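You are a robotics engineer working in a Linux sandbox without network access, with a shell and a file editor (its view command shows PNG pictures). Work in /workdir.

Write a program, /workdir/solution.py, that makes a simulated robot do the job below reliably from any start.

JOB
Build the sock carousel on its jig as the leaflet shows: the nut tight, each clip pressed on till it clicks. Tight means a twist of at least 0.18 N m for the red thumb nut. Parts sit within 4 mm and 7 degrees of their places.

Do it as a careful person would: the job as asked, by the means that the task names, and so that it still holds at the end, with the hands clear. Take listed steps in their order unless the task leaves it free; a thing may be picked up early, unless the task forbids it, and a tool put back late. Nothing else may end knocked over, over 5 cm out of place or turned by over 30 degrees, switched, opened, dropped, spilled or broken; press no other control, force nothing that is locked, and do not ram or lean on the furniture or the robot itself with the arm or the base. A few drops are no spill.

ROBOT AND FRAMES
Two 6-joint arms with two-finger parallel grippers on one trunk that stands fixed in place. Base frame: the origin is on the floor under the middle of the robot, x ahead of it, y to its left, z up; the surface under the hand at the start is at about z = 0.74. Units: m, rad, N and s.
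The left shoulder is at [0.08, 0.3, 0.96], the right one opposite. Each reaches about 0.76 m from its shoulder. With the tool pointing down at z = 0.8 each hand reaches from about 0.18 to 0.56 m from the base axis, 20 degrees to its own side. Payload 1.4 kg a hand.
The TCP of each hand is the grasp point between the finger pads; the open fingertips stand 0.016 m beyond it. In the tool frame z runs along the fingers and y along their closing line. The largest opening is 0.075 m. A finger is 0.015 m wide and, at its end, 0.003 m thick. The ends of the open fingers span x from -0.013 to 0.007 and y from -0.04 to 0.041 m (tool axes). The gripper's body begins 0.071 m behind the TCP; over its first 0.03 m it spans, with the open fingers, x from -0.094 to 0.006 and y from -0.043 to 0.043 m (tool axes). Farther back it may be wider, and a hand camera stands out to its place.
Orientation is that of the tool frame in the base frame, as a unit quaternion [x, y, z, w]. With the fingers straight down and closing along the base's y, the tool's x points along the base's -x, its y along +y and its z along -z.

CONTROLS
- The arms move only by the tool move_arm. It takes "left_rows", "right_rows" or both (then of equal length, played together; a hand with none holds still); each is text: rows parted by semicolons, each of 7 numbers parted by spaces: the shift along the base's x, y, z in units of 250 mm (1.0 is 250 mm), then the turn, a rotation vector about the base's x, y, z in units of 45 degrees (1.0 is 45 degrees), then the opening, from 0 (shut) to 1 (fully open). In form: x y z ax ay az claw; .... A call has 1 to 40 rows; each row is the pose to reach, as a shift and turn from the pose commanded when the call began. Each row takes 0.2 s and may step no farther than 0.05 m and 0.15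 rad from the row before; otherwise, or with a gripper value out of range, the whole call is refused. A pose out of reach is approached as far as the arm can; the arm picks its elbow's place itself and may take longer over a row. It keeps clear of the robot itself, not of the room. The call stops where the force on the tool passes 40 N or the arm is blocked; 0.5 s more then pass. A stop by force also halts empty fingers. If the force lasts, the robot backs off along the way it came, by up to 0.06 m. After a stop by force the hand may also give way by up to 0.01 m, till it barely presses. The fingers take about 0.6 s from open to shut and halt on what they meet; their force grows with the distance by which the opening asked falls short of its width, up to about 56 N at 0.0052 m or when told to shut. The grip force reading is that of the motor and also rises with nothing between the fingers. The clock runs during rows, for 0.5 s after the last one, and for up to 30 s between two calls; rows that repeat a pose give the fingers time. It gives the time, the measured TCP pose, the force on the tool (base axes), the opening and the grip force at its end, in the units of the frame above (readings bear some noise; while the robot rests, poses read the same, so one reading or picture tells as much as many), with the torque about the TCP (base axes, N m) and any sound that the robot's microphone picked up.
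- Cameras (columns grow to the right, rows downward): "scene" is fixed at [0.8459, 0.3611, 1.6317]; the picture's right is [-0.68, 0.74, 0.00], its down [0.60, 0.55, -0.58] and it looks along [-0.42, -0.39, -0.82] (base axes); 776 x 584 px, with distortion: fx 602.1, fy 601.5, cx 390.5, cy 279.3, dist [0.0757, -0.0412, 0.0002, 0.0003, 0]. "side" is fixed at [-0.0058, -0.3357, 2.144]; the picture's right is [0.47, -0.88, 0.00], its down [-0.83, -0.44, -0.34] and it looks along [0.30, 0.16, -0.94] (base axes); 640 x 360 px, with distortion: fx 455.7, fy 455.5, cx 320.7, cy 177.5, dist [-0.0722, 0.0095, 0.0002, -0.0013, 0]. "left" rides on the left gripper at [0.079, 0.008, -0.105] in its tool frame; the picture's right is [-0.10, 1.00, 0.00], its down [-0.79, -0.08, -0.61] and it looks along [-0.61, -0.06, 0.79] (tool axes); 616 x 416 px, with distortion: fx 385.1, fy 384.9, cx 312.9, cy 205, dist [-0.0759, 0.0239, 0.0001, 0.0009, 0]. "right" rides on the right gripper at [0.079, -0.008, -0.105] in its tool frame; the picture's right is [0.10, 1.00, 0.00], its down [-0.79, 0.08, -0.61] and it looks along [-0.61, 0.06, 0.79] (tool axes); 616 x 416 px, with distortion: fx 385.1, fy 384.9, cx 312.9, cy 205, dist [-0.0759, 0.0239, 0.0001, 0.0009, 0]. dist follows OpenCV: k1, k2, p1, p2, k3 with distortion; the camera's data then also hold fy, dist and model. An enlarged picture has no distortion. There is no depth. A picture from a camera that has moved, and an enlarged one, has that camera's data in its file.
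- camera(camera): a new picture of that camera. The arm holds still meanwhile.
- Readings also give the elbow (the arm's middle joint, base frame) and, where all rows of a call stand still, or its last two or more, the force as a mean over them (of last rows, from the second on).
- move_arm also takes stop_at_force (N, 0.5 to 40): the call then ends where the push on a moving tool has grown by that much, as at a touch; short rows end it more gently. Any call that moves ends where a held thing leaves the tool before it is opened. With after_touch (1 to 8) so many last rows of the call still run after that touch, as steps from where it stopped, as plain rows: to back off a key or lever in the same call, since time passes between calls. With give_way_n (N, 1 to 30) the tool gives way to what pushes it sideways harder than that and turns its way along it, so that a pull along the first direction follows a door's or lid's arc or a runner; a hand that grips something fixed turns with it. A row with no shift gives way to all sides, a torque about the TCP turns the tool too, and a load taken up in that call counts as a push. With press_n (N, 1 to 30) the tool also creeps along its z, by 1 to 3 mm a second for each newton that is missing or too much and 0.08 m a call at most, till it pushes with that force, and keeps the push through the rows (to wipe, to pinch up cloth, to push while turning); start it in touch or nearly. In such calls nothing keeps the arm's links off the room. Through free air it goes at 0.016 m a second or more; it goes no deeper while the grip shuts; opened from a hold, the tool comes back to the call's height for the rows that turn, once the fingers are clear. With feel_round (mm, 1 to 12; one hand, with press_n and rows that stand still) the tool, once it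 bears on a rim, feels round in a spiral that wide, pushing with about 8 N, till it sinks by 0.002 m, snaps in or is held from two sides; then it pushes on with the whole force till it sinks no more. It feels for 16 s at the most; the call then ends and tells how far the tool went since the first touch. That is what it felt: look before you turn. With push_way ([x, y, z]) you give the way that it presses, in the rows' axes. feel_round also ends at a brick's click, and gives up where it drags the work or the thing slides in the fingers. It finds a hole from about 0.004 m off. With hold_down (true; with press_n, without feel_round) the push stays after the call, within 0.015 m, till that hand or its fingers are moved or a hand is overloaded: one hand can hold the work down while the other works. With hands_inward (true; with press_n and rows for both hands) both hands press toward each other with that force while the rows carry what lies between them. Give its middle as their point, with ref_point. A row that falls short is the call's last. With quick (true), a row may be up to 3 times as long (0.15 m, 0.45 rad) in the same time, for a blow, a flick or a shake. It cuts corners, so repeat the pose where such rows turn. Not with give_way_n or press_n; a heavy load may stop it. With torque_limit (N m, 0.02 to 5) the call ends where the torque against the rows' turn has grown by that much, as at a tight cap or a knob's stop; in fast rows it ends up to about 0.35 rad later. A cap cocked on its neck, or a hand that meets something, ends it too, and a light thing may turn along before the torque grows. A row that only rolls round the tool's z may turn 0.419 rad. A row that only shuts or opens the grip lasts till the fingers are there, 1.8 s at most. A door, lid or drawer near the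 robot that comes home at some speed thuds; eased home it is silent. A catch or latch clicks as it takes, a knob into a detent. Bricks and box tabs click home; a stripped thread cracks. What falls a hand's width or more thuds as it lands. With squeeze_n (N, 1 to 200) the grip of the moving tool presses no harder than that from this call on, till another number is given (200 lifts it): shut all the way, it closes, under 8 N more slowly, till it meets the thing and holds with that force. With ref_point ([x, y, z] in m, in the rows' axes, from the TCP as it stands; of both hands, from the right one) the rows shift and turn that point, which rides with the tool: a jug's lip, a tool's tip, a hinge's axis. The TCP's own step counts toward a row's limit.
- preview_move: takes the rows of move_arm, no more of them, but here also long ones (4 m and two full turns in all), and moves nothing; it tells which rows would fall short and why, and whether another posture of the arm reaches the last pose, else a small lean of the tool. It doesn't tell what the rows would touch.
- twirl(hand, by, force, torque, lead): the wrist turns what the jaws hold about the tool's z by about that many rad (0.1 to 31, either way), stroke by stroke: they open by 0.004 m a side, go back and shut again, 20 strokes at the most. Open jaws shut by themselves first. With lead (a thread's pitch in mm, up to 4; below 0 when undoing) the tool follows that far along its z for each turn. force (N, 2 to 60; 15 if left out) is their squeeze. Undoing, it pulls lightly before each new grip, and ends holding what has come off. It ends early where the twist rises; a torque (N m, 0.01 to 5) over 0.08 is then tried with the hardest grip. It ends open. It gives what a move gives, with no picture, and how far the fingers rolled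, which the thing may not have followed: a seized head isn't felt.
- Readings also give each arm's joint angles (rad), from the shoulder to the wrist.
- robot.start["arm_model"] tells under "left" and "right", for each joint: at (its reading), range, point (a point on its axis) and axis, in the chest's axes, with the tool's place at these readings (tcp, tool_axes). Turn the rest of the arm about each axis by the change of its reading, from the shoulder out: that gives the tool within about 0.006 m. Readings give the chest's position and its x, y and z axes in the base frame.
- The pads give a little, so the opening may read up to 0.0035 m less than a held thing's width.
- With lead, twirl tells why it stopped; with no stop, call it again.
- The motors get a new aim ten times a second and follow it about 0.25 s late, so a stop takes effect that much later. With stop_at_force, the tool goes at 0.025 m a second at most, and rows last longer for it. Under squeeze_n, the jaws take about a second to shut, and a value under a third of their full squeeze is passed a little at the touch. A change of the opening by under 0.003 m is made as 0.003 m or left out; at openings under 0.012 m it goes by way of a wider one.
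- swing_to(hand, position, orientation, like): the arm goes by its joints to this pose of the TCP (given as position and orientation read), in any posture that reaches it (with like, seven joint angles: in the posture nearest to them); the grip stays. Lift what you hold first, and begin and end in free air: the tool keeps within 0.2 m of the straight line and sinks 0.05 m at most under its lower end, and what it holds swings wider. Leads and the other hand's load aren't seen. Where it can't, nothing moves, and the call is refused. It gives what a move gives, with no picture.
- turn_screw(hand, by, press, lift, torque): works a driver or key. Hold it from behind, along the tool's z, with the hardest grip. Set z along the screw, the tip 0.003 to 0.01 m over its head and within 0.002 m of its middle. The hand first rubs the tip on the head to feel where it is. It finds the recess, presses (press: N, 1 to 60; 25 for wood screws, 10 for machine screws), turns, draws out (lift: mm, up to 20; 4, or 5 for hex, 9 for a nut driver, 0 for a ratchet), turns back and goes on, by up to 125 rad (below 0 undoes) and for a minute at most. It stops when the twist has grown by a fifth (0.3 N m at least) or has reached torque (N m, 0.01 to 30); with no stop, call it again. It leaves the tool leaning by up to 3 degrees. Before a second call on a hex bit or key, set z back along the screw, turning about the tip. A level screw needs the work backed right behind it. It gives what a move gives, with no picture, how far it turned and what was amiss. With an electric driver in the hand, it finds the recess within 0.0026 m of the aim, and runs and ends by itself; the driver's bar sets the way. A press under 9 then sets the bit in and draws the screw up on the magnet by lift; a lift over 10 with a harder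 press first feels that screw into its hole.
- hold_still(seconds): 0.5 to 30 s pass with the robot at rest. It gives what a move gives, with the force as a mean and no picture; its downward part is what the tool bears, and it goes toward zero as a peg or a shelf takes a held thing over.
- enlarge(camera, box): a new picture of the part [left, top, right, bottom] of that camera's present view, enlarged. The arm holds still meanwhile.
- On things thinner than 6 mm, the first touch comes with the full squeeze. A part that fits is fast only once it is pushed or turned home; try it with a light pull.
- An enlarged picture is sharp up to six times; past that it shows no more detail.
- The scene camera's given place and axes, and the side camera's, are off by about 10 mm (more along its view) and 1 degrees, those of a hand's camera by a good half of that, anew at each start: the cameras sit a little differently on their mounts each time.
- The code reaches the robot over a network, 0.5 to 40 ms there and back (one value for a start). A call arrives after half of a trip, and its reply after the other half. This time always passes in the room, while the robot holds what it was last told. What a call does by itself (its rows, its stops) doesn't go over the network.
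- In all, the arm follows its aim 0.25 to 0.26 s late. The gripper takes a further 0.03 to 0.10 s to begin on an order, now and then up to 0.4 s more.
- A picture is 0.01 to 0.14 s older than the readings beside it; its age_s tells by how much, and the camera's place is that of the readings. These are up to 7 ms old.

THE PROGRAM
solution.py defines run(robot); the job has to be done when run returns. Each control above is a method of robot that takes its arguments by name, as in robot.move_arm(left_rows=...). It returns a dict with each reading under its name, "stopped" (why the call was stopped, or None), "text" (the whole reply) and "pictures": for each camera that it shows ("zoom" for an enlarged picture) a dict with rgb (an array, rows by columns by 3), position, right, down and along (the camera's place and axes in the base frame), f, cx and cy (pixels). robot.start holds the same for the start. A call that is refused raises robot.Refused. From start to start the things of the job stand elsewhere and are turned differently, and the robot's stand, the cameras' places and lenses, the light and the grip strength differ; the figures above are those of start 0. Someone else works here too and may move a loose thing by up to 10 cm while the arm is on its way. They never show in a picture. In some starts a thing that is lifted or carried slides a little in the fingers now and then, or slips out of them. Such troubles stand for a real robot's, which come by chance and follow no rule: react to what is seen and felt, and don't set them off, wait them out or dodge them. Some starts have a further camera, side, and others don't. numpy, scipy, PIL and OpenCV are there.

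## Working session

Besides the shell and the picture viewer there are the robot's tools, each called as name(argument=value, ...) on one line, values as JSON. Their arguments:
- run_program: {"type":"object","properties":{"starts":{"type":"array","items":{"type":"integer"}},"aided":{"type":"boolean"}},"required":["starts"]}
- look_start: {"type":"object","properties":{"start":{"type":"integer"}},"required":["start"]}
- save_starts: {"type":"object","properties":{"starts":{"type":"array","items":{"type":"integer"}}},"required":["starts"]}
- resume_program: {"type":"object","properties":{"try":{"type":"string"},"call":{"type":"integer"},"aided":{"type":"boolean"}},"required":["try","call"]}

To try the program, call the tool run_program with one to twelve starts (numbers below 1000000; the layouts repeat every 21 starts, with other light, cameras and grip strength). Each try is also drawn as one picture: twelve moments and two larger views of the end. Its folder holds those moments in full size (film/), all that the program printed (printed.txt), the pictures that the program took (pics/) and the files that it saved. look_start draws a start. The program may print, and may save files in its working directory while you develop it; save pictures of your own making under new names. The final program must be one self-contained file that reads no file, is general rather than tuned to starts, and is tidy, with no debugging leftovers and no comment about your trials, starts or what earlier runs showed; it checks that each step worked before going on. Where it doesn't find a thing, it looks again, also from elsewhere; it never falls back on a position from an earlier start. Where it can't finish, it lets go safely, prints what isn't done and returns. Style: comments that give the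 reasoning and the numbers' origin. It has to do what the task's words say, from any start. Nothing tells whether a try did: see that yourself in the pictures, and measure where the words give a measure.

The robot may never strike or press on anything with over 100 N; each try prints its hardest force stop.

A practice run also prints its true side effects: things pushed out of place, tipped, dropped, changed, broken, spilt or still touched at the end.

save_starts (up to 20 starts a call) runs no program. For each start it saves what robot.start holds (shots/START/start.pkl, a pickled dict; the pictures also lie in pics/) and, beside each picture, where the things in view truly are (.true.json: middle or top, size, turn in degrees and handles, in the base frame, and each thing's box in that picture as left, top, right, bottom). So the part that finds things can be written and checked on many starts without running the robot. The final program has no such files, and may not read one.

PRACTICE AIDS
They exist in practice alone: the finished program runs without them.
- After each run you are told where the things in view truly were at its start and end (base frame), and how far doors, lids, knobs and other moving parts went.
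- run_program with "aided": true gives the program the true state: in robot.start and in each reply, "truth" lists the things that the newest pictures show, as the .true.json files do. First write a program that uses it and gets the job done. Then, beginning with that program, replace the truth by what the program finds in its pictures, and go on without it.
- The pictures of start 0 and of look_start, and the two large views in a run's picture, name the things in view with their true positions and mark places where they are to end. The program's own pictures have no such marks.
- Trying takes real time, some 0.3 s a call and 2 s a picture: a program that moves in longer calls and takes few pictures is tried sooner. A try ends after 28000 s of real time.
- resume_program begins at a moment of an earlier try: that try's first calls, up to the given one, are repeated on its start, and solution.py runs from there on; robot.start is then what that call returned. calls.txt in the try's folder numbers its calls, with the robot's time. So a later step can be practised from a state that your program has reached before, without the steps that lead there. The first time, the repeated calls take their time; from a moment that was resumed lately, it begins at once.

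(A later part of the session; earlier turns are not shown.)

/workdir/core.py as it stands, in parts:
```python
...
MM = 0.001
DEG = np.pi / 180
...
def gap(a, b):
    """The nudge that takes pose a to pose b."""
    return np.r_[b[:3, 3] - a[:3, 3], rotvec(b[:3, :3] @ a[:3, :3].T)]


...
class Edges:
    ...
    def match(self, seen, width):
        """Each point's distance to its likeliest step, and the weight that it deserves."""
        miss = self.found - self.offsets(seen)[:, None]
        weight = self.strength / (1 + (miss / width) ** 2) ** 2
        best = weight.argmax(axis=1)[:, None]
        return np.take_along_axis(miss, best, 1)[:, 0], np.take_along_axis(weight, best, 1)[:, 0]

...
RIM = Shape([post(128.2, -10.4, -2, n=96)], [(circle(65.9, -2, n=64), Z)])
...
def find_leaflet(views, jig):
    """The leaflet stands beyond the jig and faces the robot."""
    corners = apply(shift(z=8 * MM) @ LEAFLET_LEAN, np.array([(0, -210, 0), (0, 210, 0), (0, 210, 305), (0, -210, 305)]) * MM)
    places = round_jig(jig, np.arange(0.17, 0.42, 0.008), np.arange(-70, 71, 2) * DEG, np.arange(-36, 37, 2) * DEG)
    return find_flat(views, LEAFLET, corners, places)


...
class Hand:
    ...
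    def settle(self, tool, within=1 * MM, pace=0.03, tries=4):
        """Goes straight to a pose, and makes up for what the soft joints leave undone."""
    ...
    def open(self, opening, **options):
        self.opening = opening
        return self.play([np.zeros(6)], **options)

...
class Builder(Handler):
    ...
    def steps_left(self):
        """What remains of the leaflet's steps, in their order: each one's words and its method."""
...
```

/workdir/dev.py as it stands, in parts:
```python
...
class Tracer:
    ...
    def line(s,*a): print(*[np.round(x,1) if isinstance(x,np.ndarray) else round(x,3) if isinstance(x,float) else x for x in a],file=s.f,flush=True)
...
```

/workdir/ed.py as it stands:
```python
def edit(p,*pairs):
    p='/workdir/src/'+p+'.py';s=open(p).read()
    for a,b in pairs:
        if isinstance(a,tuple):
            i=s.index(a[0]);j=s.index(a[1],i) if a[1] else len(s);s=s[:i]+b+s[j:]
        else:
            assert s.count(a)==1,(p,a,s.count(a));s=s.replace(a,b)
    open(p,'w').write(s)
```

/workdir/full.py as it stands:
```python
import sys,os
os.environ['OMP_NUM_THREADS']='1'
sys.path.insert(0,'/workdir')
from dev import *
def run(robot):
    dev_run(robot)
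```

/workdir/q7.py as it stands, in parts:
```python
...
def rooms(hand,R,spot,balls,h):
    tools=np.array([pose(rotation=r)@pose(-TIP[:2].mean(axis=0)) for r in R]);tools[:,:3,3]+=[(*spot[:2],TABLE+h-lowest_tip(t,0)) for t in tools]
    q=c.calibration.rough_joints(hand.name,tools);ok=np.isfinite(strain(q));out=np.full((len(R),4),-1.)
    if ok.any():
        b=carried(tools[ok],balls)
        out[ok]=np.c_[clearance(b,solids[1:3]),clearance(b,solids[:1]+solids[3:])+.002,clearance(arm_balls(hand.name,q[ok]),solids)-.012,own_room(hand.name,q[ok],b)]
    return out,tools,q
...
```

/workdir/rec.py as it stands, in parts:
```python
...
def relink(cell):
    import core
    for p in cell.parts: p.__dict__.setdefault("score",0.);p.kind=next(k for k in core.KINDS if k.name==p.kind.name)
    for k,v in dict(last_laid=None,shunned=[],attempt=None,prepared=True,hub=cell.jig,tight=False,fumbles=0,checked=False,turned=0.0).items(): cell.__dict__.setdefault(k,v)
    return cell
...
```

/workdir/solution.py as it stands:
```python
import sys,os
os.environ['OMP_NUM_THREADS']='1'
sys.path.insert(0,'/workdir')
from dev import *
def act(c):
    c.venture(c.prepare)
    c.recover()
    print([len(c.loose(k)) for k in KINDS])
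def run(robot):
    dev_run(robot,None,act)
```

```bash
cd /workdir && cat > /tmp/e.py <<'EOF'
from ed import edit
edit('90_build',('enough = 60','enough = 40'),
('''            if abs(angles[k]) < 3 * DEG or not pushes_left:
''','''            self.skew = abs(angles[k])
            if self.skew < 3 * DEG or not pushes_left:
'''),
('''    for words, _ in builder.steps_left():
        print("Not done:", words)
    if not builder.steps_left():
        print("The carousel is built.")
''','''    undone = [words for words, _ in builder.steps_left()] + ["bring an arm within 7 degrees of its place"] * bool(builder.skew > 7 * DEG)
    print("Not done: " + "; ".join(undone) if undone else "The carousel is built.")
'''))
edit('70_cell',('''        self.turned = 0.0
''','''        # The angle that the nut has been turned by, and that by which the worst arm was last seen out of line.
        self.turned = self.skew = 0.0
'''))
edit('85_handle',('miss = hand.settle(tool, 1.5 * MM, 4 * MM, tries=2)','hand.settle(tool, 1.5 * MM, 4 * MM, tries=2)'),
('self.trace("take", None, miss / MM, ','self.trace("take", None, gap(tool, hand.tool) / ([MM] * 3 + [DEG] * 3), '),
('        first = score\n',''),('round(first, 2), ',''),
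('plan.room / MM, ',''))
edit('80_plan',(', room=rooms[k]) if',') if'))
edit('75_parts',('self.leaflet, a = find_leaflet(fixed','self.leaflet, _ = find_leaflet(fixed'),('(RIM, self.jig)], a, ','(RIM, self.jig)], '))
EOF
PYTHONPATH=. python /tmp/e.py && cat build.py && python build.py && sed -i 's/turned=0.0/turned=0.0,skew=0.0/' rec.py && cp full.py solution.py && grep -n "trace" core.py | grep -v "^[0-9]*: *self.trace("
```

```text
import glob,sys
src=''.join(open(f).read() for f in sorted(glob.glob('/workdir/src/[0-9]*.py')))
open('/workdir/core.py','w').write(src)
1053:    def trace_path(self, tools, rest=0, **options):
1252:        if hub and (doubt > 6 or np.trace(unsure[3:, 3:]) > (2 * DEG) ** 2):
2588:        return hand.trace_path([nut @ shift(z=-s * sink) @ turn(Z, start + s * (end - start)) @ grasp for s in shares], **options)
```

```bash
cd /workdir && cat src/10_base.py src/60_hand.py
```

```text
import contextlib
import copy
import functools
from types import SimpleNamespace

import cv2
import numpy as np
from scipy.optimize import linear_sum_assignment
from scipy.spatial import ConvexHull
from scipy.spatial.transform import Rotation

MM = 0.001
DEG = np.pi / 180
X, Y, Z = np.eye(3)


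# ---------------------------------------------------------------- poses (4 x 4 matrices)

def rot(vector):
    return cv2.Rodrigues(np.asarray(vector, float))[0]


def rotvec(matrix):
    return Rotation.from_matrix(matrix[:3, :3]).as_rotvec()


def pose(position=(0, 0, 0), rotation=None):
    t = np.eye(4)
    t[:3, 3] = position
    if rotation is not None:
        t[:3, :3] = rotation
    return t


def shift(x=0.0, y=0.0, z=0.0):
    return pose((x, y, z))


def turn(axis, angle):
    return pose(rotation=rot(np.asarray(axis) * angle))


def inv(t):
    return pose(-t[:3, :3].T @ t[:3, 3], t[:3, :3].T)


def apply(t, points):
    return np.asarray(points) @ t[:3, :3].T + t[:3, 3]


def twist(v):
    """The pose made of a shift v[:3] and a rotation vector v[3:]."""
    return pose(v[:3], rot(v[3:]))


def untwist(t):
    return np.r_[t[:3, 3], rotvec(t)]


def nudge(t, v):
    """t shifted by v[:3] and turned about its own origin by v[3:], both in the outer axes."""
    return pose(t[:3, 3] + v[:3], rot(v[3:]) @ t[:3, :3])


def gap(a, b):
    """The nudge that takes pose a to pose b."""
    return np.r_[b[:3, 3] - a[:3, 3], rotvec(b[:3, :3] @ a[:3, :3].T)]


def unit(v):
    return v / max(np.linalg.norm(v), 1e-12)


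def norm(v):
    return float(np.linalg.norm(v))


def wrap(angle, period=2 * np.pi):
    return (angle + period / 2) % period - period / 2


def heading(v):
    return np.arctan2(v[1], v[0])


def grid_of(*axes):
    return np.stack(np.meshgrid(*axes, indexing="ij"), -1).reshape(-1, len(axes))


def ramp(value, low, high):
    return np.clip((value - low) / (high - low), 0, 1)


def angle_between(a, b):
    return np.arccos(np.clip(unit(a) @ unit(b), -1, 1))


# ---------------------------------------------------------------- moving a hand

WIDEST = 75 * MM


class Trouble(Exception):
    """A step didn't work; whoever catches this looks again and tries anew."""


class Lacking(Exception):
    """Something is missing without which the work can't go on."""


class Hand:
    """One arm. Poses that go in and out are true ones; the calibration turns them into readings."""

    def __init__(self, robot, name, calibration):
        self.robot, self.name, self.calibration = robot, name, calibration
        self.q, self.trail, self.reply = None, np.zeros(6), None
        self.held = self.grip = None
        self.heard = ""
        self.note(robot.start)
        self.opening = self.width
        self.any_view = View(robot.start["pictures"][name], name)
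        self.any_view.rgb = self.any_view.tones = None

    def note(self, reply):
        self.reply = reply
        self.read = pose(reply[self.name + "_position"], Rotation.from_quat(reply[self.name + "_orientation"]).as_matrix())
        q = inverse(self.name, self.read)
        if np.isnan(q).any():
            q = np.delete(reply[self.name + "_joint angles"], 2)
        if self.q is not None:
            # A joint that turns back takes up its slack within about 0.006 rad.
            self.trail = np.clip(self.trail + (q - self.q) / 0.003, -1, 1)
        self.q, self.width, self.heard = q, reply[self.name + "_grip_width"], self.heard + str(reply.get("heard", ""))
        self.force, self.torque = np.array(reply[self.name + "_wrist_force"]), np.array(reply[self.name + "_torque"])
        return reply

    @property
    def tool(self):
        return self.calibration.tool(self.name, self.q, self.trail)

    def frame(self, points, margin):
        """The part of the camera's picture that shows some points, with a margin in metres round them."""
        view = self.any_view
        seen = apply(inv(self.tool @ self.calibration.mount(self.name)), points)
        uv = np.clip(view.pixels(seen), 0, view.size - 1)
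        half = (np.ptp(uv, axis=0) / 2 + margin * view.f / seen[:, 2].mean()) / view.size
        half = np.clip(half.max(), 0.125, 0.49) * view.size
        middle = np.clip((uv.min(axis=0) + uv.max(axis=0)) / 2, half, view.size - 1 - half)
        return [*(middle - half), *(middle + half)]

    def zoom(self, points, margin):
        return self.look(self.frame(points, margin))

    def look(self, box=None):
        if box is None:
            view = View(self.robot.camera(camera=self.name)["pictures"][self.name], self.name)
        else:
            view = View(self.robot.enlarge(camera=self.name, box=[int(b) for b in box])["pictures"]["zoom"], self.name)
        q = inverse(self.name, view.given @ inv(MOUNT[self.name]))
        view.q = self.q if np.isnan(q).any() else q
        view.terms = Calibration.terms(self.name, view.q, self.trail)
        view.pose, view.opening = self.calibration.camera(view), self.width
        return view

    def play(self, steps, **options):
        """Plays rows; a step is a shift and a turn from the pose commanded so far."""
        claw = np.clip(self.opening / WIDEST, 0, 1)
        rows = "; ".join(" ".join(f"{v:.6f}" for v in (*(s[:3] / 0.25), *(s[3:] / (45 * DEG)), claw)) for s in steps)
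        reply = self.note(self.robot.move_arm(**{self.name + "_rows": rows}, **options))
        if self.held is not None and self.width < 1 * MM:
            raise Trouble(f"the {self.held.kind.name} slipped out of the fingers")
        if "out of reach" in reply["text"]:
            raise Trouble(f"the {self.name} arm can't reach a pose")
        return reply

    def slide(self, step, pace=0.03, rest=0, **options):
        """Moves straight by a step, pace metres to the row."""
        count = int(max(norm(step[:3]) / pace, norm(step[3:]) / 0.12)) + 1
        return self.play([step * min(k / count, 1) for k in range(1, count + rest + 1)], **options)

    def joints_for(self, tool, trail=np.zeros(6)):
        q = self.calibration.joints(self.name, tool, trail)
        if np.isnan(q).any():
            raise Trouble("a pose is out of reach")
        return q

    def step_to(self, tool):
        """The step that brings the tool truly to a pose, with the slack that the joints take up."""
        here, there = self.calibration.rough_joints(self.name, np.array([self.tool, tool]))
        return gap(self.read, forward(self.name, self.joints_for(tool, np.clip(self.trail + np.nan_to_num(there - here) / 0.0008, -1, 1))))

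    def settle(self, tool, within=1 * MM, pace=0.03, tries=4):
        """Goes straight to a pose, and makes up for what the soft joints leave undone."""
        for _ in range(tries):
            miss = gap(self.tool, tool)
            if norm(miss[:3]) < within and norm(miss[3:]) < 0.5 * DEG + within / 0.2:
                break
            if self.slide(self.step_to(tool), pace)["stopped"]:
                raise Trouble("the arm was stopped: " + str(self.reply["stopped"]))
        return gap(self.tool, tool)

    def sweep(self, postures):
        """Follows straight lines in joint angles through the postures."""
        path = np.vstack([np.linspace(a, b, int(np.abs(b - a).max() / 0.015) + 2)[1:]
                          for a, b in zip([self.q] + postures, postures)])
        poses = [forward(self.name, q) for q in path]
        while poses:
            steps, last, origin = [], np.zeros(6), self.read
            # A row may step 0.05 m and 0.15 rad; the first and last ones are shorter, to ease the arm.
            while poses and len(steps) < 39 and norm(last[3:]) < 2.5:
                ease = 0.55 if not steps or len(poses) < 8 else 1.0
                step = gap(origin, poses.pop(0))
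                while poses:
                    ahead = gap(origin, poses[0])
                    if norm((ahead - last)[:3]) > 0.048 * ease or norm((ahead - last)[3:]) > 0.145 * ease:
                        break
                    step = ahead
                    poses.pop(0)
                steps.append(step)
                last = step
            if self.play(steps)["stopped"]:
                raise Trouble("the arm was stopped: " + str(self.reply["stopped"]))

    def trace_path(self, tools, rest=0, **options):
        """Moves through true poses, one to a row, the first being about where the tool is. Whatever
        push the hand exerts there is kept up on the way."""
        rough = self.calibration.rough_joints(self.name, np.array(tools))
        trails = np.vstack([self.trail, np.clip(np.diff(rough, axis=0) / 0.003, -1, 1)])
        reads = [forward(self.name, self.joints_for(tool, trail)) for tool, trail in zip(tools, trails)]
        return self.play([gap(reads[0], read) for read in reads[1:] + reads[-1:] * rest], **options)

    def open(self, opening, **options):
        self.opening = opening
        return self.play([np.zeros(6)], **options)

    def balls(self, opening=None):
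        balls = hand_balls(self.name, self.width if opening is None else opening)
        return balls if self.held is None else np.vstack([balls, carried(self.grip, self.held.kind.balls)])

    def solids(self):
        """This arm as an obstacle to the other one."""
        balls = np.vstack([arm_balls(self.name, self.q), carried(self.tool, np.array([(-10, 0, -10, 45), (-44, 0, -70, 80), (85, 0, -112, 25)]) * MM),
                           np.c_[np.linspace(arm_base(self.name), chain(self.name, self.q)[1][2], 4), np.full(4, 0.05)]])
        return [Solid(pose(b[:3]), -np.full(3, b[3] / MM + 15), np.full(3, b[3] / MM + 15), True) for b in balls]
```

```bash
cd /workdir && cat > final.py <<'EOF'
# dev only: core.py without the tracing hooks -> out file
import sys,re,ast
src=''.join(l for l in open('/workdir/core.py') if not re.match(r'\s*self\.trace\(',l))
ast.parse(src);open(sys.argv[1],'w').write(src);print(len(src.splitlines()),'lines')
EOF
python final.py /tmp/final_try.py; cp -r src src_bak_038; cat solution.py
```

```text
2892 lines
import sys,os
os.environ['OMP_NUM_THREADS']='1'
sys.path.insert(0,'/workdir')
from dev import *
def run(robot):
    dev_run(robot)
```

run_program(starts=[65,73,53,54,55,56,57,61,126,102,87,64], aided=true)

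```text
start 65: the program ran to its end; ended at 1541 s after 1029 calls; force stops 0; side effects: none; picture: runs/038_start65/film.png
truly, at the start (base frame, m): carousel arm middle [0.364, 0.24, 0.75], turned 120.0 degrees; carousel arm middle [0.477, 0.269, 0.75], turned 130.0 degrees; carousel arm middle [0.332, 0.343, 0.75], turned -161.0 degrees; carousel arm middle [0.223, 0.476, 0.75], turned 22.0 degrees; carousel arm middle [0.417, 0.485, 0.75], turned 81.0 degrees; clamp disc middle [0.335, 0.455, 0.746], turned -21.0 degrees; red thumb nut middle [0.636, 0.311, 0.748], turned 156.0 degrees; yellow sock clip middle [0.434, -0.33, 0.747], turned -133.0 degrees; yellow sock clip middle [0.178, -0.096, 0.746], turned 103.0 degrees; yellow sock clip middle [0.504, -0.066, 0.746], turned 2.0 degrees; yellow sock clip middle [0.478, -0.246, 0.758], turned -16.0 degrees; yellow sock clip middle [0.327, -0.152, 0.746], turned 2.0 degrees; blue sock clip middle [0.382, -0.259, 0.76], turned -76.0 degrees; blue sock clip middle [0.316, -0.355, 0.748], turned -64.0 degrees; blue sock clip middle [0.178, -0.334, 0.748], turned 47.0 degrees; blue sock clip middle [0.526, -0.149, 0.748], turned -86.0 degrees
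truly, at the end (base frame, m): carousel arm middle [0.392, 0.117, 0.83], turned 68.0 degrees; carousel arm middle [0.307, 0.094, 0.83], turned 142.0 degrees; carousel arm middle [0.386, -0.024, 0.83], turned -73.0 degrees; carousel arm middle [0.302, 0.007, 0.83], turned -146.0 degrees; carousel arm middle [0.439, 0.045, 0.83], turned -2.0 degrees; clamp disc middle [0.364, 0.048, 0.838], turned -17.0 degrees; red thumb nut middle [0.364, 0.048, 0.852], turned 164.0 degrees; yellow sock clip middle [0.385, -0.021, 0.856], turned 106.0 degrees; yellow sock clip middle [0.391, 0.115, 0.856], turned -111.0 degrees; yellow sock clip middle [0.437, 0.045, 0.856], turned 177.0 degrees; yellow sock clip middle [0.308, 0.093, 0.856], turned -39.0 degrees; yellow sock clip middle [0.304, 0.008, 0.856], turned 32.0 degrees; blue sock clip middle [0.4, -0.069, 0.86], turned -74.0 degrees; blue sock clip middle [0.269, 0.124, 0.86], turned -40.0 degrees; blue sock clip middle [0.409, 0.162, 0.86], turned -113.0 degrees; blue sock clip middle [0.263, -0.02, 0.86], turned 33.0 degrees
[5, 1, 1, 5, 5] 1029 calls, wall 2889 cpu 209 []

start 73: the program ran to its end; ended at 1402 s after 983 calls; force stops 0; side effects: none; picture: runs/038_start73/film.png
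truly, at the start (base frame, m): carousel arm middle [0.52, 0.45, 0.75], turned 16.0 degrees; carousel arm middle [0.597, 0.151, 0.75], turned -77.0 degrees; carousel arm middle [0.293, 0.261, 0.75], turned 167.0 degrees; carousel arm middle [0.465, 0.291, 0.75], turned 134.0 degrees; carousel arm middle [0.259, 0.024, 0.75], turned -80.0 degrees; clamp disc middle [0.523, 0.187, 0.746], turned 122.0 degrees; red thumb nut middle [0.275, 0.173, 0.748], turned -100.0 degrees; yellow sock clip middle [0.226, -0.306, 0.746], turned 120.0 degrees; yellow sock clip middle [0.344, -0.153, 0.746], turned 163.0 degrees; yellow sock clip middle [0.243, -0.401, 0.746], turned 58.0 degrees; yellow sock clip middle [0.606, -0.281, 0.746], turned -143.0 degrees; yellow sock clip middle [0.371, -0.27, 0.758], turned 47.0 degrees; blue sock clip middle [0.434, -0.185, 0.748], turned 106.0 degrees; blue sock clip middle [0.382, -0.394, 0.748], turned 37.0 degrees; blue sock clip middle [0.606, -0.056, 0.748], turned -52.0 degrees; blue sock clip middle [0.511, -0.374, 0.748], turned -5.0 degrees
truly, at the end (base frame, m): carousel arm middle [0.49, -0.003, 0.83], turned -2.0 degrees; carousel arm middle [0.437, -0.071, 0.83], turned -72.0 degrees; carousel arm middle [0.355, -0.043, 0.83], turned -145.0 degrees; carousel arm middle [0.441, 0.069, 0.83], turned 69.0 degrees; carousel arm middle [0.355, 0.044, 0.83], turned 143.0 degrees; clamp disc middle [0.415, -0.001, 0.838], turned 94.0 degrees; red thumb nut middle [0.415, -0.001, 0.852], turned 163.0 degrees; yellow sock clip middle [0.44, 0.067, 0.856], turned -111.0 degrees; yellow sock clip middle [0.357, -0.042, 0.856], turned 34.0 degrees; yellow sock clip middle [0.488, -0.003, 0.856], turned 177.0 degrees; yellow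 sock clip middle [0.436, -0.069, 0.856], turned 107.0 degrees; yellow sock clip middle [0.357, 0.043, 0.856], turned -37.0 degrees; blue sock clip middle [0.316, -0.071, 0.86], turned 35.0 degrees; blue sock clip middle [0.538, -0.005, 0.86], turned 177.0 degrees; blue sock clip middle [0.451, -0.117, 0.86], turned 108.0 degrees; blue sock clip middle [0.459, 0.113, 0.86], turned -110.0 degrees
[5, 1, 1, 5, 5] 983 calls, wall 2626 cpu 148 []

start 53: the program ran to its end; ended at 1637 s after 1124 calls; force stops 0; side effects: none; picture: runs/038_start53/film.png
truly, at the start (base frame, m): carousel arm middle [0.317, -0.023, 0.75], turned -113.0 degrees; carousel arm middle [0.407, 0.561, 0.75], turned -6.0 degrees; carousel arm middle [0.631, 0.19, 0.75], turned 21.0 degrees; carousel arm middle [0.473, 0.427, 0.75], turned 164.0 degrees; carousel arm middle [0.346, 0.47, 0.75], turned -98.0 degrees; clamp disc middle [0.493, 0.334, 0.746], turned -8.0 degrees; red thumb nut middle [0.349, 0.304, 0.748], turned 135.0 degrees; yellow sock clip middle [0.547, -0.302, 0.746], turned -163.0 degrees; yellow sock clip middle [0.319, 0.102, 0.746], turned 30.0 degrees; yellow sock clip middle [0.622, -0.127, 0.746], turned -7.0 degrees; yellow sock clip middle [0.28, -0.119, 0.747], turned 112.0 degrees; yellow sock clip middle [0.352, -0.318, 0.746], turned -158.0 degrees; blue sock clip middle [0.304, -0.269, 0.748], turned -172.0 degrees; blue sock clip middle [0.413, -0.192, 0.76], turned -120.0 degrees; blue sock clip middle [0.41, -0.127, 0.759], turned -157.0 degrees; blue sock clip middle [0.521, -0.15, 0.76], turned -35.0 degrees
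truly, at the end (base frame, m): carousel arm middle [0.49, 0.168, 0.83], turned 69.0 degrees; carousel arm middle [0.485, 0.028, 0.83], turned -74.0 degrees; carousel arm middle [0.538, 0.095, 0.83], turned -3.0 degrees; carousel arm middle [0.406, 0.145, 0.83], turned 142.0 degrees; carousel arm middle [0.403, 0.056, 0.83], turned -145.0 degrees; clamp disc middle [0.464, 0.099, 0.838], turned -6.0 degrees; red thumb nut middle [0.464, 0.099, 0.852], turned 147.0 degrees; yellow sock clip middle [0.49, 0.166, 0.856], turned -113.0 degrees; yellow sock clip middle [0.536, 0.095, 0.856], turned 178.0 degrees; yellow sock clip middle [0.408, 0.143, 0.856], turned -40.0 degrees; yellow sock clip middle [0.405, 0.058, 0.856], turned 35.0 degrees; yellow sock clip middle [0.484, 0.03, 0.856], turned -74.0 degrees; blue sock clip middle [0.586, 0.093, 0.86], turned 176.0 degrees; blue sock clip middle [0.498, -0.018, 0.86], turned -76.0 degrees; blue sock clip middle [0.369, 0.174, 0.86], turned -38.0 degrees; blue sock clip middle [0.508, 0.213, 0.86], turned -110.0 degrees
[5, 1, 1, 5, 5] 1124 calls, wall 2953 cpu 230 ["734 the yellow clip doesn't go on"]

start 54: the program ran to its end; ended at 1344 s after 922 calls; force stops 0; side effects: none; picture: runs/038_start54/film.png
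truly, at the start (base frame, m): carousel arm middle [0.429, 0.164, 0.75], turned 148.0 degrees; carousel arm middle [0.278, 0.307, 0.75], turned 0.0 degrees; carousel arm middle [0.445, 0.227, 0.75], turned 1.0 degrees; carousel arm middle [0.274, 0.447, 0.75], turned -122.0 degrees; carousel arm middle [0.614, 0.225, 0.75], turned -67.0 degrees; clamp disc middle [0.466, 0.336, 0.746], turned 105.0 degrees; red thumb nut middle [0.28, 0.13, 0.748], turned 90.0 degrees; yellow sock clip middle [0.236, -0.206, 0.746], turned 156.0 degrees; yellow sock clip middle [0.469, -0.332, 0.758], turned -132.0 degrees; yellow sock clip middle [0.329, -0.451, 0.746], turned -4.0 degrees; yellow sock clip middle [0.566, -0.132, 0.746], turned -29.0 degrees; yellow sock clip middle [0.264, -0.442, 0.747], turned -24.0 degrees; blue sock clip middle [0.235, -0.106, 0.748], turned -126.0 degrees; blue sock clip middle [0.359, -0.224, 0.748], turned 164.0 degrees; blue sock clip middle [0.267, -0.115, 0.748], turned 77.0 degrees; blue sock clip middle [0.4, -0.292, 0.76], turned -17.0 degrees
truly, at the end (base frame, m): carousel arm middle [0.354, -0.008, 0.83], turned 143.0 degrees; carousel arm middle [0.355, -0.095, 0.83], turned -144.0 degrees; carousel arm middle [0.438, -0.122, 0.83], turned -71.0 degrees; carousel arm middle [0.439, 0.018, 0.83], turned 71.0 degrees; carousel arm middle [0.489, -0.053, 0.83], turned 0.0 degrees; clamp disc middle [0.415, -0.053, 0.838], turned 103.0 degrees; red thumb nut middle [0.415, -0.052, 0.852], turned 104.0 degrees; yellow sock clip middle [0.356, -0.094, 0.856], turned 34.0 degrees; yellow sock clip middle [0.438, -0.12, 0.856], turned 108.0 degrees; yellow sock clip middle [0.438, 0.016, 0.856], turned -109.0 degrees; yellow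 sock clip middle [0.356, -0.009, 0.856], turned -37.0 degrees; yellow sock clip middle [0.487, -0.053, 0.856], turned -1.0 degrees; blue sock clip middle [0.454, -0.167, 0.86], turned 109.0 degrees; blue sock clip middle [0.316, 0.021, 0.86], turned -39.0 degrees; blue sock clip middle [0.316, -0.123, 0.86], turned 37.0 degrees; blue sock clip middle [0.537, -0.054, 0.86], turned 179.0 degrees
[5, 1, 1, 5, 5] 922 calls, wall 2679 cpu 131 []

start 55: the program ran to its end; ended at 1387 s after 943 calls; force stops 0; side effects: none; picture: runs/038_start55/film.png
truly, at the start (base frame, m): carousel arm middle [0.492, 0.067, 0.75], turned -137.0 degrees; carousel arm middle [0.447, 0.204, 0.75], turned 99.0 degrees; carousel arm middle [0.29, 0.238, 0.75], turned 22.0 degrees; carousel arm middle [0.196, 0.091, 0.75], turned 57.0 degrees; carousel arm middle [0.321, 0.324, 0.75], turned -2.0 degrees; clamp disc middle [0.29, 0.088, 0.746], turned 97.0 degrees; red thumb nut middle [0.361, 0.066, 0.748], turned 135.0 degrees; yellow sock clip middle [0.318, -0.403, 0.758], turned -132.0 degrees; yellow sock clip middle [0.497, -0.333, 0.754], turned 5.0 degrees; yellow sock clip middle [0.404, -0.445, 0.758], turned -145.0 degrees; yellow sock clip middle [0.235, -0.394, 0.758], turned 62.0 degrees; yellow sock clip middle [0.198, -0.52, 0.746], turned 108.0 degrees; blue sock clip middle [0.26, -0.469, 0.755], turned -91.0 degrees; blue sock clip middle [0.31, -0.329, 0.76], turned 3.0 degrees; blue sock clip middle [0.448, -0.305, 0.748], turned 104.0 degrees; blue sock clip middle [0.384, -0.381, 0.76], turned -82.0 degrees
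truly, at the end (base frame, m): carousel arm middle [0.306, -0.051, 0.83], turned 141.0 degrees; carousel arm middle [0.438, -0.103, 0.83], turned -3.0 degrees; carousel arm middle [0.391, -0.029, 0.83], turned 68.0 degrees; carousel arm middle [0.384, -0.169, 0.83], turned -74.0 degrees; carousel arm middle [0.303, -0.14, 0.83], turned -146.0 degrees; clamp disc middle [0.364, -0.099, 0.838], turned 102.0 degrees; red thumb nut middle [0.364, -0.098, 0.852], turned 150.0 degrees; yellow sock clip middle [0.39, -0.031, 0.856], turned -112.0 degrees; yellow sock clip middle [0.383, -0.167, 0.856], turned 106.0 degrees; yellow sock clip middle [0.308, -0.053, 0.856], turned -40.0 degrees; yellow sock clip middle [0.305, -0.139, 0.856], turned 34.0 degrees; yellow sock clip middle [0.436, -0.103, 0.856], turned -5.0 degrees; blue sock clip middle [0.486, -0.106, 0.86], turned 176.0 degrees; blue sock clip middle [0.397, -0.215, 0.86], turned -74.0 degrees; blue sock clip middle [0.263, -0.167, 0.86], turned -146.0 degrees; blue sock clip middle [0.409, 0.015, 0.86], turned -112.0 degrees
[5, 1, 1, 5, 5] 943 calls, wall 2647 cpu 184 []

start 56: the program ran to its end; ended at 1580 s after 1135 calls; force stops 0; side effects: none; picture: runs/038_start56/film.png
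truly, at the start (base frame, m): carousel arm middle [0.497, 0.216, 0.75], turned 113.0 degrees; carousel arm middle [0.66, 0.312, 0.75], turned -78.0 degrees; carousel arm middle [0.499, 0.478, 0.75], turned -19.0 degrees; carousel arm middle [0.475, 0.361, 0.75], turned -176.0 degrees; carousel arm middle [0.312, 0.098, 0.75], turned -134.0 degrees; clamp disc middle [0.627, 0.054, 0.746], turned -9.0 degrees; red thumb nut middle [0.408, 0.182, 0.748], turned -55.0 degrees; yellow sock clip middle [0.312, -0.204, 0.746], turned -152.0 degrees; yellow sock clip middle [0.628, -0.129, 0.746], turned 109.0 degrees; yellow sock clip middle [0.411, -0.341, 0.758], turned -13.0 degrees; yellow sock clip middle [0.628, -0.314, 0.746], turned 67.0 degrees; yellow sock clip middle [0.309, -0.28, 0.758], turned -24.0 degrees; blue sock clip middle [0.392, -0.402, 0.748], turned -63.0 degrees; blue sock clip middle [0.399, -0.191, 0.748], turned 131.0 degrees; blue sock clip middle [0.485, -0.296, 0.76], turned 169.0 degrees; blue sock clip middle [0.387, -0.271, 0.76], turned 176.0 degrees
truly, at the end (base frame, m): carousel arm middle [0.403, -0.043, 0.83], turned -144.0 degrees; carousel arm middle [0.486, -0.07, 0.83], turned -72.0 degrees; carousel arm middle [0.539, -0.004, 0.83], turned -4.0 degrees; carousel arm middle [0.405, 0.046, 0.83], turned 141.0 degrees; carousel arm middle [0.489, 0.07, 0.83], turned 70.0 degrees; clamp disc middle [0.463, 0.001, 0.838], turned -158.0 degrees; red thumb nut middle [0.464, 0.0, 0.852], turned 25.0 degrees; yellow sock clip middle [0.405, -0.042, 0.856], turned 36.0 degrees; yellow sock clip middle [0.407, 0.045, 0.856], turned -40.0 degrees; yellow sock clip middle [0.488, 0.068, 0.856], turned -109.0 degrees; yellow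 sock clip middle [0.536, -0.004, 0.856], turned 176.0 degrees; yellow sock clip middle [0.485, -0.068, 0.856], turned 108.0 degrees; blue sock clip middle [0.586, -0.008, 0.86], turned 175.0 degrees; blue sock clip middle [0.501, -0.115, 0.86], turned -72.0 degrees; blue sock clip middle [0.505, 0.115, 0.86], turned -108.0 degrees; blue sock clip middle [0.368, 0.076, 0.86], turned -40.0 degrees
[5, 1, 1, 5, 5] 1135 calls, wall 2903 cpu 122 []

start 57: the program ran to its end; ended at 1515 s after 1062 calls; force stops 0; side effects: none; picture: runs/038_start57/film.png
truly, at the start (base frame, m): carousel arm middle [0.483, 0.271, 0.75], turned 14.0 degrees; carousel arm middle [0.288, 0.016, 0.75], turned -108.0 degrees; carousel arm middle [0.363, 0.418, 0.75], turned -179.0 degrees; carousel arm middle [0.672, 0.345, 0.75], turned -25.0 degrees; carousel arm middle [0.48, 0.462, 0.75], turned -116.0 degrees; clamp disc middle [0.697, 0.435, 0.746], turned -166.0 degrees; red thumb nut middle [0.385, 0.32, 0.748], turned 114.0 degrees; yellow sock clip middle [0.523, -0.206, 0.758], turned 14.0 degrees; yellow sock clip middle [0.441, -0.283, 0.746], turned 35.0 degrees; yellow sock clip middle [0.55, -0.32, 0.746], turned 147.0 degrees; yellow sock clip middle [0.451, -0.077, 0.746], turned 25.0 degrees; yellow sock clip middle [0.562, -0.037, 0.746], turned -41.0 degrees; blue sock clip middle [0.435, -0.21, 0.76], turned -129.0 degrees; blue sock clip middle [0.613, -0.275, 0.748], turned -126.0 degrees; blue sock clip middle [0.649, 0.022, 0.748], turned 93.0 degrees; blue sock clip middle [0.371, -0.028, 0.748], turned -88.0 degrees
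truly, at the end (base frame, m): carousel arm middle [0.484, 0.173, 0.83], turned 74.0 degrees; carousel arm middle [0.489, 0.031, 0.83], turned -71.0 degrees; carousel arm middle [0.405, 0.056, 0.83], turned -143.0 degrees; carousel arm middle [0.539, 0.105, 0.83], turned 4.0 degrees; carousel arm middle [0.403, 0.142, 0.83], turned 146.0 degrees; clamp disc middle [0.464, 0.101, 0.838], turned -162.0 degrees; red thumb nut middle [0.465, 0.101, 0.852], turned 127.0 degrees; yellow sock clip middle [0.484, 0.171, 0.856], turned -106.0 degrees; yellow sock clip middle [0.488, 0.033, 0.856], turned 109.0 degrees; yellow sock clip middle [0.537, 0.105, 0.856], turned 3.0 degrees; yellow sock clip middle [0.405, 0.141, 0.856], turned -34.0 degrees; yellow sock clip middle [0.407, 0.058, 0.856], turned -143.0 degrees; blue sock clip middle [0.505, -0.014, 0.86], turned -71.0 degrees; blue sock clip middle [0.586, 0.108, 0.86], turned -175.0 degrees; blue sock clip middle [0.364, 0.169, 0.86], turned -34.0 degrees; blue sock clip middle [0.367, 0.028, 0.86], turned 37.0 degrees
[5, 1, 1, 5, 5] 1062 calls, wall 2755 cpu 145 ['922 the blue clip slipped out of the fingers']

start 61: the program ran to its end; ended at 1447 s after 1020 calls; force stops 0; side effects: none; picture: runs/038_start61/film.png
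truly, at the start (base frame, m): carousel arm middle [0.63, 0.205, 0.75], turned -128.0 degrees; carousel arm middle [0.401, 0.269, 0.75], turned 36.0 degrees; carousel arm middle [0.499, 0.521, 0.75], turned 177.0 degrees; carousel arm middle [0.442, 0.407, 0.75], turned 34.0 degrees; carousel arm middle [0.276, 0.527, 0.75], turned -80.0 degrees; clamp disc middle [0.265, 0.199, 0.746], turned 173.0 degrees; red thumb nut middle [0.256, 0.332, 0.748], turned -23.0 degrees; yellow sock clip middle [0.504, -0.327, 0.747], turned -94.0 degrees; yellow sock clip middle [0.518, -0.069, 0.746], turned 139.0 degrees; yellow sock clip middle [0.423, -0.343, 0.746], turned -79.0 degrees; yellow sock clip middle [0.441, -0.246, 0.758], turned -144.0 degrees; yellow sock clip middle [0.607, 0.019, 0.746], turned -172.0 degrees; blue sock clip middle [0.223, -0.296, 0.748], turned -66.0 degrees; blue sock clip middle [0.596, -0.255, 0.748], turned 108.0 degrees; blue sock clip middle [0.382, -0.363, 0.748], turned -156.0 degrees; blue sock clip middle [0.365, -0.141, 0.748], turned -86.0 degrees
truly, at the end (base frame, m): carousel arm middle [0.356, 0.005, 0.83], turned -141.0 degrees; carousel arm middle [0.441, -0.017, 0.83], turned -69.0 degrees; carousel arm middle [0.352, 0.092, 0.83], turned 148.0 degrees; carousel arm middle [0.489, 0.055, 0.83], turned 2.0 degrees; carousel arm middle [0.436, 0.123, 0.83], turned 73.0 degrees; clamp disc middle [0.414, 0.052, 0.838], turned 177.0 degrees; red thumb nut middle [0.414, 0.052, 0.852], turned -11.0 degrees; yellow sock clip middle [0.487, 0.055, 0.856], turned -178.0 degrees; yellow sock clip middle [0.354, 0.091, 0.856], turned -33.0 degrees; yellow sock clip middle [0.44, -0.015, 0.856], turned 111.0 degrees; yellow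 sock clip middle [0.358, 0.007, 0.856], turned -142.0 degrees; yellow sock clip middle [0.435, 0.121, 0.856], turned -107.0 degrees; blue sock clip middle [0.458, -0.062, 0.86], turned -69.0 degrees; blue sock clip middle [0.45, 0.169, 0.86], turned -108.0 degrees; blue sock clip middle [0.537, 0.057, 0.86], turned 3.0 degrees; blue sock clip middle [0.312, 0.118, 0.86], turned -32.0 degrees
[5, 1, 1, 5, 5] 1020 calls, wall 2637 cpu 111 []

start 126: the program ran to its end; ended at 1765 s after 1272 calls; force stops 0; side effects: none; picture: runs/038_start126/film.png
truly, at the start (base frame, m): carousel arm middle [0.434, 0.199, 0.75], turned 5.0 degrees; carousel arm middle [0.537, 0.332, 0.75], turned -11.0 degrees; carousel arm middle [0.607, 0.035, 0.75], turned -87.0 degrees; carousel arm middle [0.379, 0.094, 0.75], turned -87.0 degrees; carousel arm middle [0.385, 0.268, 0.75], turned -34.0 degrees; clamp disc middle [0.618, 0.261, 0.746], turned 115.0 degrees; red thumb nut middle [0.516, 0.119, 0.748], turned 167.0 degrees; yellow sock clip middle [0.361, -0.33, 0.758], turned 73.0 degrees; yellow sock clip middle [0.316, -0.515, 0.746], turned -21.0 degrees; yellow sock clip middle [0.406, -0.431, 0.758], turned 133.0 degrees; yellow sock clip middle [0.272, -0.455, 0.746], turned 54.0 degrees; yellow sock clip middle [0.526, -0.336, 0.758], turned -19.0 degrees; blue sock clip middle [0.477, -0.512, 0.748], turned -100.0 degrees; blue sock clip middle [0.453, -0.486, 0.748], turned 69.0 degrees; blue sock clip middle [0.354, -0.279, 0.748], turned 44.0 degrees; blue sock clip middle [0.611, -0.252, 0.748], turned -55.0 degrees
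truly, at the end (base frame, m): carousel arm middle [0.538, -0.107, 0.83], turned -7.0 degrees; carousel arm middle [0.493, -0.03, 0.83], turned 67.0 degrees; carousel arm middle [0.401, -0.138, 0.83], turned -148.0 degrees; carousel arm middle [0.406, -0.052, 0.83], turned 141.0 degrees; carousel arm middle [0.481, -0.171, 0.83], turned -76.0 degrees; clamp disc middle [0.464, -0.099, 0.838], turned 110.0 degrees; red thumb nut middle [0.464, -0.099, 0.852], turned 170.0 degrees; yellow sock clip middle [0.403, -0.137, 0.856], turned -150.0 degrees; yellow sock clip middle [0.536, -0.107, 0.856], turned 173.0 degrees; yellow sock clip middle [0.481, -0.169, 0.856], turned 103.0 degrees; yellow sock clip middle [0.492, -0.032, 0.856], turned -114.0 degrees; yellow sock clip middle [0.407, -0.053, 0.856], turned -39.0 degrees; blue sock clip middle [0.512, 0.014, 0.86], turned -112.0 degrees; blue sock clip middle [0.36, -0.163, 0.86], turned 32.0 degrees; blue sock clip middle [0.369, -0.022, 0.86], turned 142.0 degrees; blue sock clip middle [0.493, -0.217, 0.86], turned 102.0 degrees
[5, 1, 1, 5, 5] 1272 calls, wall 3257 cpu 162 ["221 the arm doesn't go on"]

start 102: the program ran to its end; ended at 1663 s after 1091 calls; force stops 0; side effects: none; picture: runs/038_start102/film.png
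truly, at the start (base frame, m): carousel arm middle [0.514, 0.142, 0.75], turned 42.0 degrees; carousel arm middle [0.538, -0.144, 0.75], turned -93.0 degrees; carousel arm middle [0.293, 0.174, 0.75], turned -115.0 degrees; carousel arm middle [0.227, 0.423, 0.75], turned -3.0 degrees; carousel arm middle [0.472, 0.26, 0.75], turned -169.0 degrees; clamp disc middle [0.232, 0.059, 0.746], turned 35.0 degrees; red thumb nut middle [0.187, 0.261, 0.748], turned -128.0 degrees; yellow sock clip middle [0.492, -0.275, 0.746], turned 35.0 degrees; yellow sock clip middle [0.199, -0.31, 0.746], turned 33.0 degrees; yellow sock clip middle [0.234, -0.292, 0.746], turned 133.0 degrees; yellow sock clip middle [0.175, -0.397, 0.746], turned 97.0 degrees; yellow sock clip middle [0.272, -0.421, 0.758], turned 50.0 degrees; blue sock clip middle [0.347, -0.368, 0.76], turned -139.0 degrees; blue sock clip middle [0.18, -0.132, 0.748], turned 160.0 degrees; blue sock clip middle [0.358, -0.269, 0.748], turned -62.0 degrees; blue sock clip middle [0.441, -0.45, 0.76], turned -173.0 degrees
truly, at the end (base frame, m): carousel arm middle [0.304, -0.14, 0.83], turned -146.0 degrees; carousel arm middle [0.385, -0.169, 0.83], turned -75.0 degrees; carousel arm middle [0.44, -0.1, 0.83], turned -2.0 degrees; carousel arm middle [0.388, -0.028, 0.83], turned 72.0 degrees; carousel arm middle [0.306, -0.053, 0.83], turned 142.0 degrees; clamp disc middle [0.365, -0.098, 0.838], turned 32.0 degrees; red thumb nut middle [0.365, -0.099, 0.852], turned -120.0 degrees; yellow sock clip middle [0.384, -0.167, 0.856], turned 105.0 degrees; yellow sock clip middle [0.388, -0.03, 0.856], turned -109.0 degrees; yellow sock clip middle [0.438, -0.1, 0.856], turned 178.0 degrees; yellow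 sock clip middle [0.306, -0.139, 0.856], turned 35.0 degrees; yellow sock clip middle [0.308, -0.054, 0.856], turned -38.0 degrees; blue sock clip middle [0.265, -0.167, 0.86], turned 34.0 degrees; blue sock clip middle [0.268, -0.023, 0.86], turned -39.0 degrees; blue sock clip middle [0.397, -0.215, 0.86], turned 105.0 degrees; blue sock clip middle [0.403, 0.018, 0.86], turned -108.0 degrees
[5, 1, 1, 5, 5] 1091 calls, wall 3119 cpu 265 []

start 87: the program ran to its end; ended at 1856 s after 1195 calls; force stops 0; side effects: none; picture: runs/038_start87/film.png
truly, at the start (base frame, m): carousel arm middle [0.353, 0.239, 0.75], turned 179.0 degrees; carousel arm middle [0.322, 0.042, 0.75], turned -89.0 degrees; carousel arm middle [0.63, 0.099, 0.75], turned 32.0 degrees; carousel arm middle [0.431, 0.444, 0.75], turned 88.0 degrees; carousel arm middle [0.531, 0.481, 0.75], turned 40.0 degrees; clamp disc middle [0.48, 0.24, 0.746], turned -125.0 degrees; red thumb nut middle [0.677, 0.27, 0.748], turned -111.0 degrees; yellow sock clip middle [0.498, -0.13, 0.746], turned 21.0 degrees; yellow sock clip middle [0.331, -0.056, 0.746], turned 109.0 degrees; yellow sock clip middle [0.375, -0.332, 0.747], turned -1.0 degrees; yellow sock clip middle [0.426, -0.104, 0.746], turned 148.0 degrees; yellow sock clip middle [0.604, -0.195, 0.746], turned -87.0 degrees; blue sock clip middle [0.272, -0.07, 0.748], turned -94.0 degrees; blue sock clip middle [0.393, -0.237, 0.76], turned 52.0 degrees; blue sock clip middle [0.314, -0.217, 0.76], turned 144.0 degrees; blue sock clip middle [0.62, -0.07, 0.748], turned 178.0 degrees
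truly, at the end (base frame, m): carousel arm middle [0.401, 0.091, 0.83], turned 149.0 degrees; carousel arm middle [0.489, -0.018, 0.83], turned -70.0 degrees; carousel arm middle [0.407, 0.005, 0.83], turned -140.0 degrees; carousel arm middle [0.484, 0.124, 0.83], turned 75.0 degrees; carousel arm middle [0.539, 0.052, 0.83], turned 0.0 degrees; clamp disc middle [0.464, 0.051, 0.838], turned -124.0 degrees; red thumb nut middle [0.464, 0.052, 0.852], turned -104.0 degrees; yellow sock clip middle [0.408, 0.006, 0.856], turned -141.0 degrees; yellow sock clip middle [0.403, 0.089, 0.856], turned -32.0 degrees; yellow sock clip middle [0.488, -0.016, 0.856], turned 109.0 degrees; yellow sock clip middle [0.537, 0.052, 0.856], turned -180.0 degrees; yellow sock clip middle [0.483, 0.122, 0.856], turned -104.0 degrees; blue sock clip middle [0.497, 0.17, 0.86], turned 77.0 degrees; blue sock clip middle [0.505, -0.063, 0.86], turned 109.0 degrees; blue sock clip middle [0.587, 0.052, 0.86], turned -179.0 degrees; blue sock clip middle [0.37, -0.026, 0.86], turned -141.0 degrees
[5, 1, 1, 5, 5] 1195 calls, wall 3250 cpu 363 ['124 there is no room for a push']

start 64: the program ran to its end; ended at 1677 s after 1110 calls; force stops 1, the hardest at 40 N; side effects: none; picture: runs/038_start64/film.png
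truly, at the start (base frame, m): carousel arm middle [0.299, 0.226, 0.75], turned -39.0 degrees; carousel arm middle [0.486, 0.536, 0.75], turned 127.0 degrees; carousel arm middle [0.037, 0.61, 0.75], turned 163.0 degrees; carousel arm middle [0.275, 0.702, 0.75], turned -2.0 degrees; carousel arm middle [0.241, 0.398, 0.75], turned 52.0 degrees; clamp disc middle [0.325, 0.492, 0.746], turned 9.0 degrees; red thumb nut middle [0.174, 0.63, 0.748], turned -80.0 degrees; yellow sock clip middle [0.32, 0.157, 0.746], turned 45.0 degrees; yellow sock clip middle [0.444, 0.119, 0.746], turned 129.0 degrees; yellow sock clip middle [0.648, 0.155, 0.758], turned 91.0 degrees; yellow sock clip middle [0.673, 0.003, 0.746], turned 64.0 degrees; yellow sock clip middle [0.649, -0.022, 0.746], turned 89.0 degrees; blue sock clip middle [0.754, 0.178, 0.748], turned -78.0 degrees; blue sock clip middle [0.577, -0.083, 0.748], turned -170.0 degrees; blue sock clip middle [0.549, 0.139, 0.76], turned -60.0 degrees; blue sock clip middle [0.631, 0.372, 0.748], turned -133.0 degrees
truly, at the end (base frame, m): carousel arm middle [0.367, 0.396, 0.83], turned 114.0 degrees; carousel arm middle [0.384, 0.256, 0.83], turned -101.0 degrees; carousel arm middle [0.463, 0.292, 0.83], turned -29.0 degrees; carousel arm middle [0.454, 0.378, 0.83], turned 41.0 degrees; carousel arm middle [0.325, 0.321, 0.83], turned -174.0 degrees; clamp disc middle [0.398, 0.328, 0.838], turned -18.0 degrees; red thumb nut middle [0.398, 0.329, 0.852], turned -99.0 degrees; yellow sock clip middle [0.368, 0.394, 0.856], turned -65.0 degrees; yellow sock clip middle [0.461, 0.293, 0.856], turned 151.0 degrees; yellow sock clip middle [0.452, 0.376, 0.856], turned -138.0 degrees; yellow sock clip middle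 [0.327, 0.321, 0.856], turned 5.0 degrees; yellow sock clip middle [0.384, 0.258, 0.856], turned 78.0 degrees; blue sock clip middle [0.505, 0.269, 0.86], turned 150.0 degrees; blue sock clip middle [0.49, 0.409, 0.86], turned -139.0 degrees; blue sock clip middle [0.347, 0.44, 0.86], turned -67.0 degrees; blue sock clip middle [0.374, 0.209, 0.86], turned 77.0 degrees
[5, 1, 1, 5, 5] 1110 calls, wall 3131 cpu 292 ["505 the fingers didn't close on the yellow clip", "636 the fingers didn't close on the yellow clip", "654 the fingers didn't close on the yellow clip", "684 the fingers didn't close on the yellow clip"]
```

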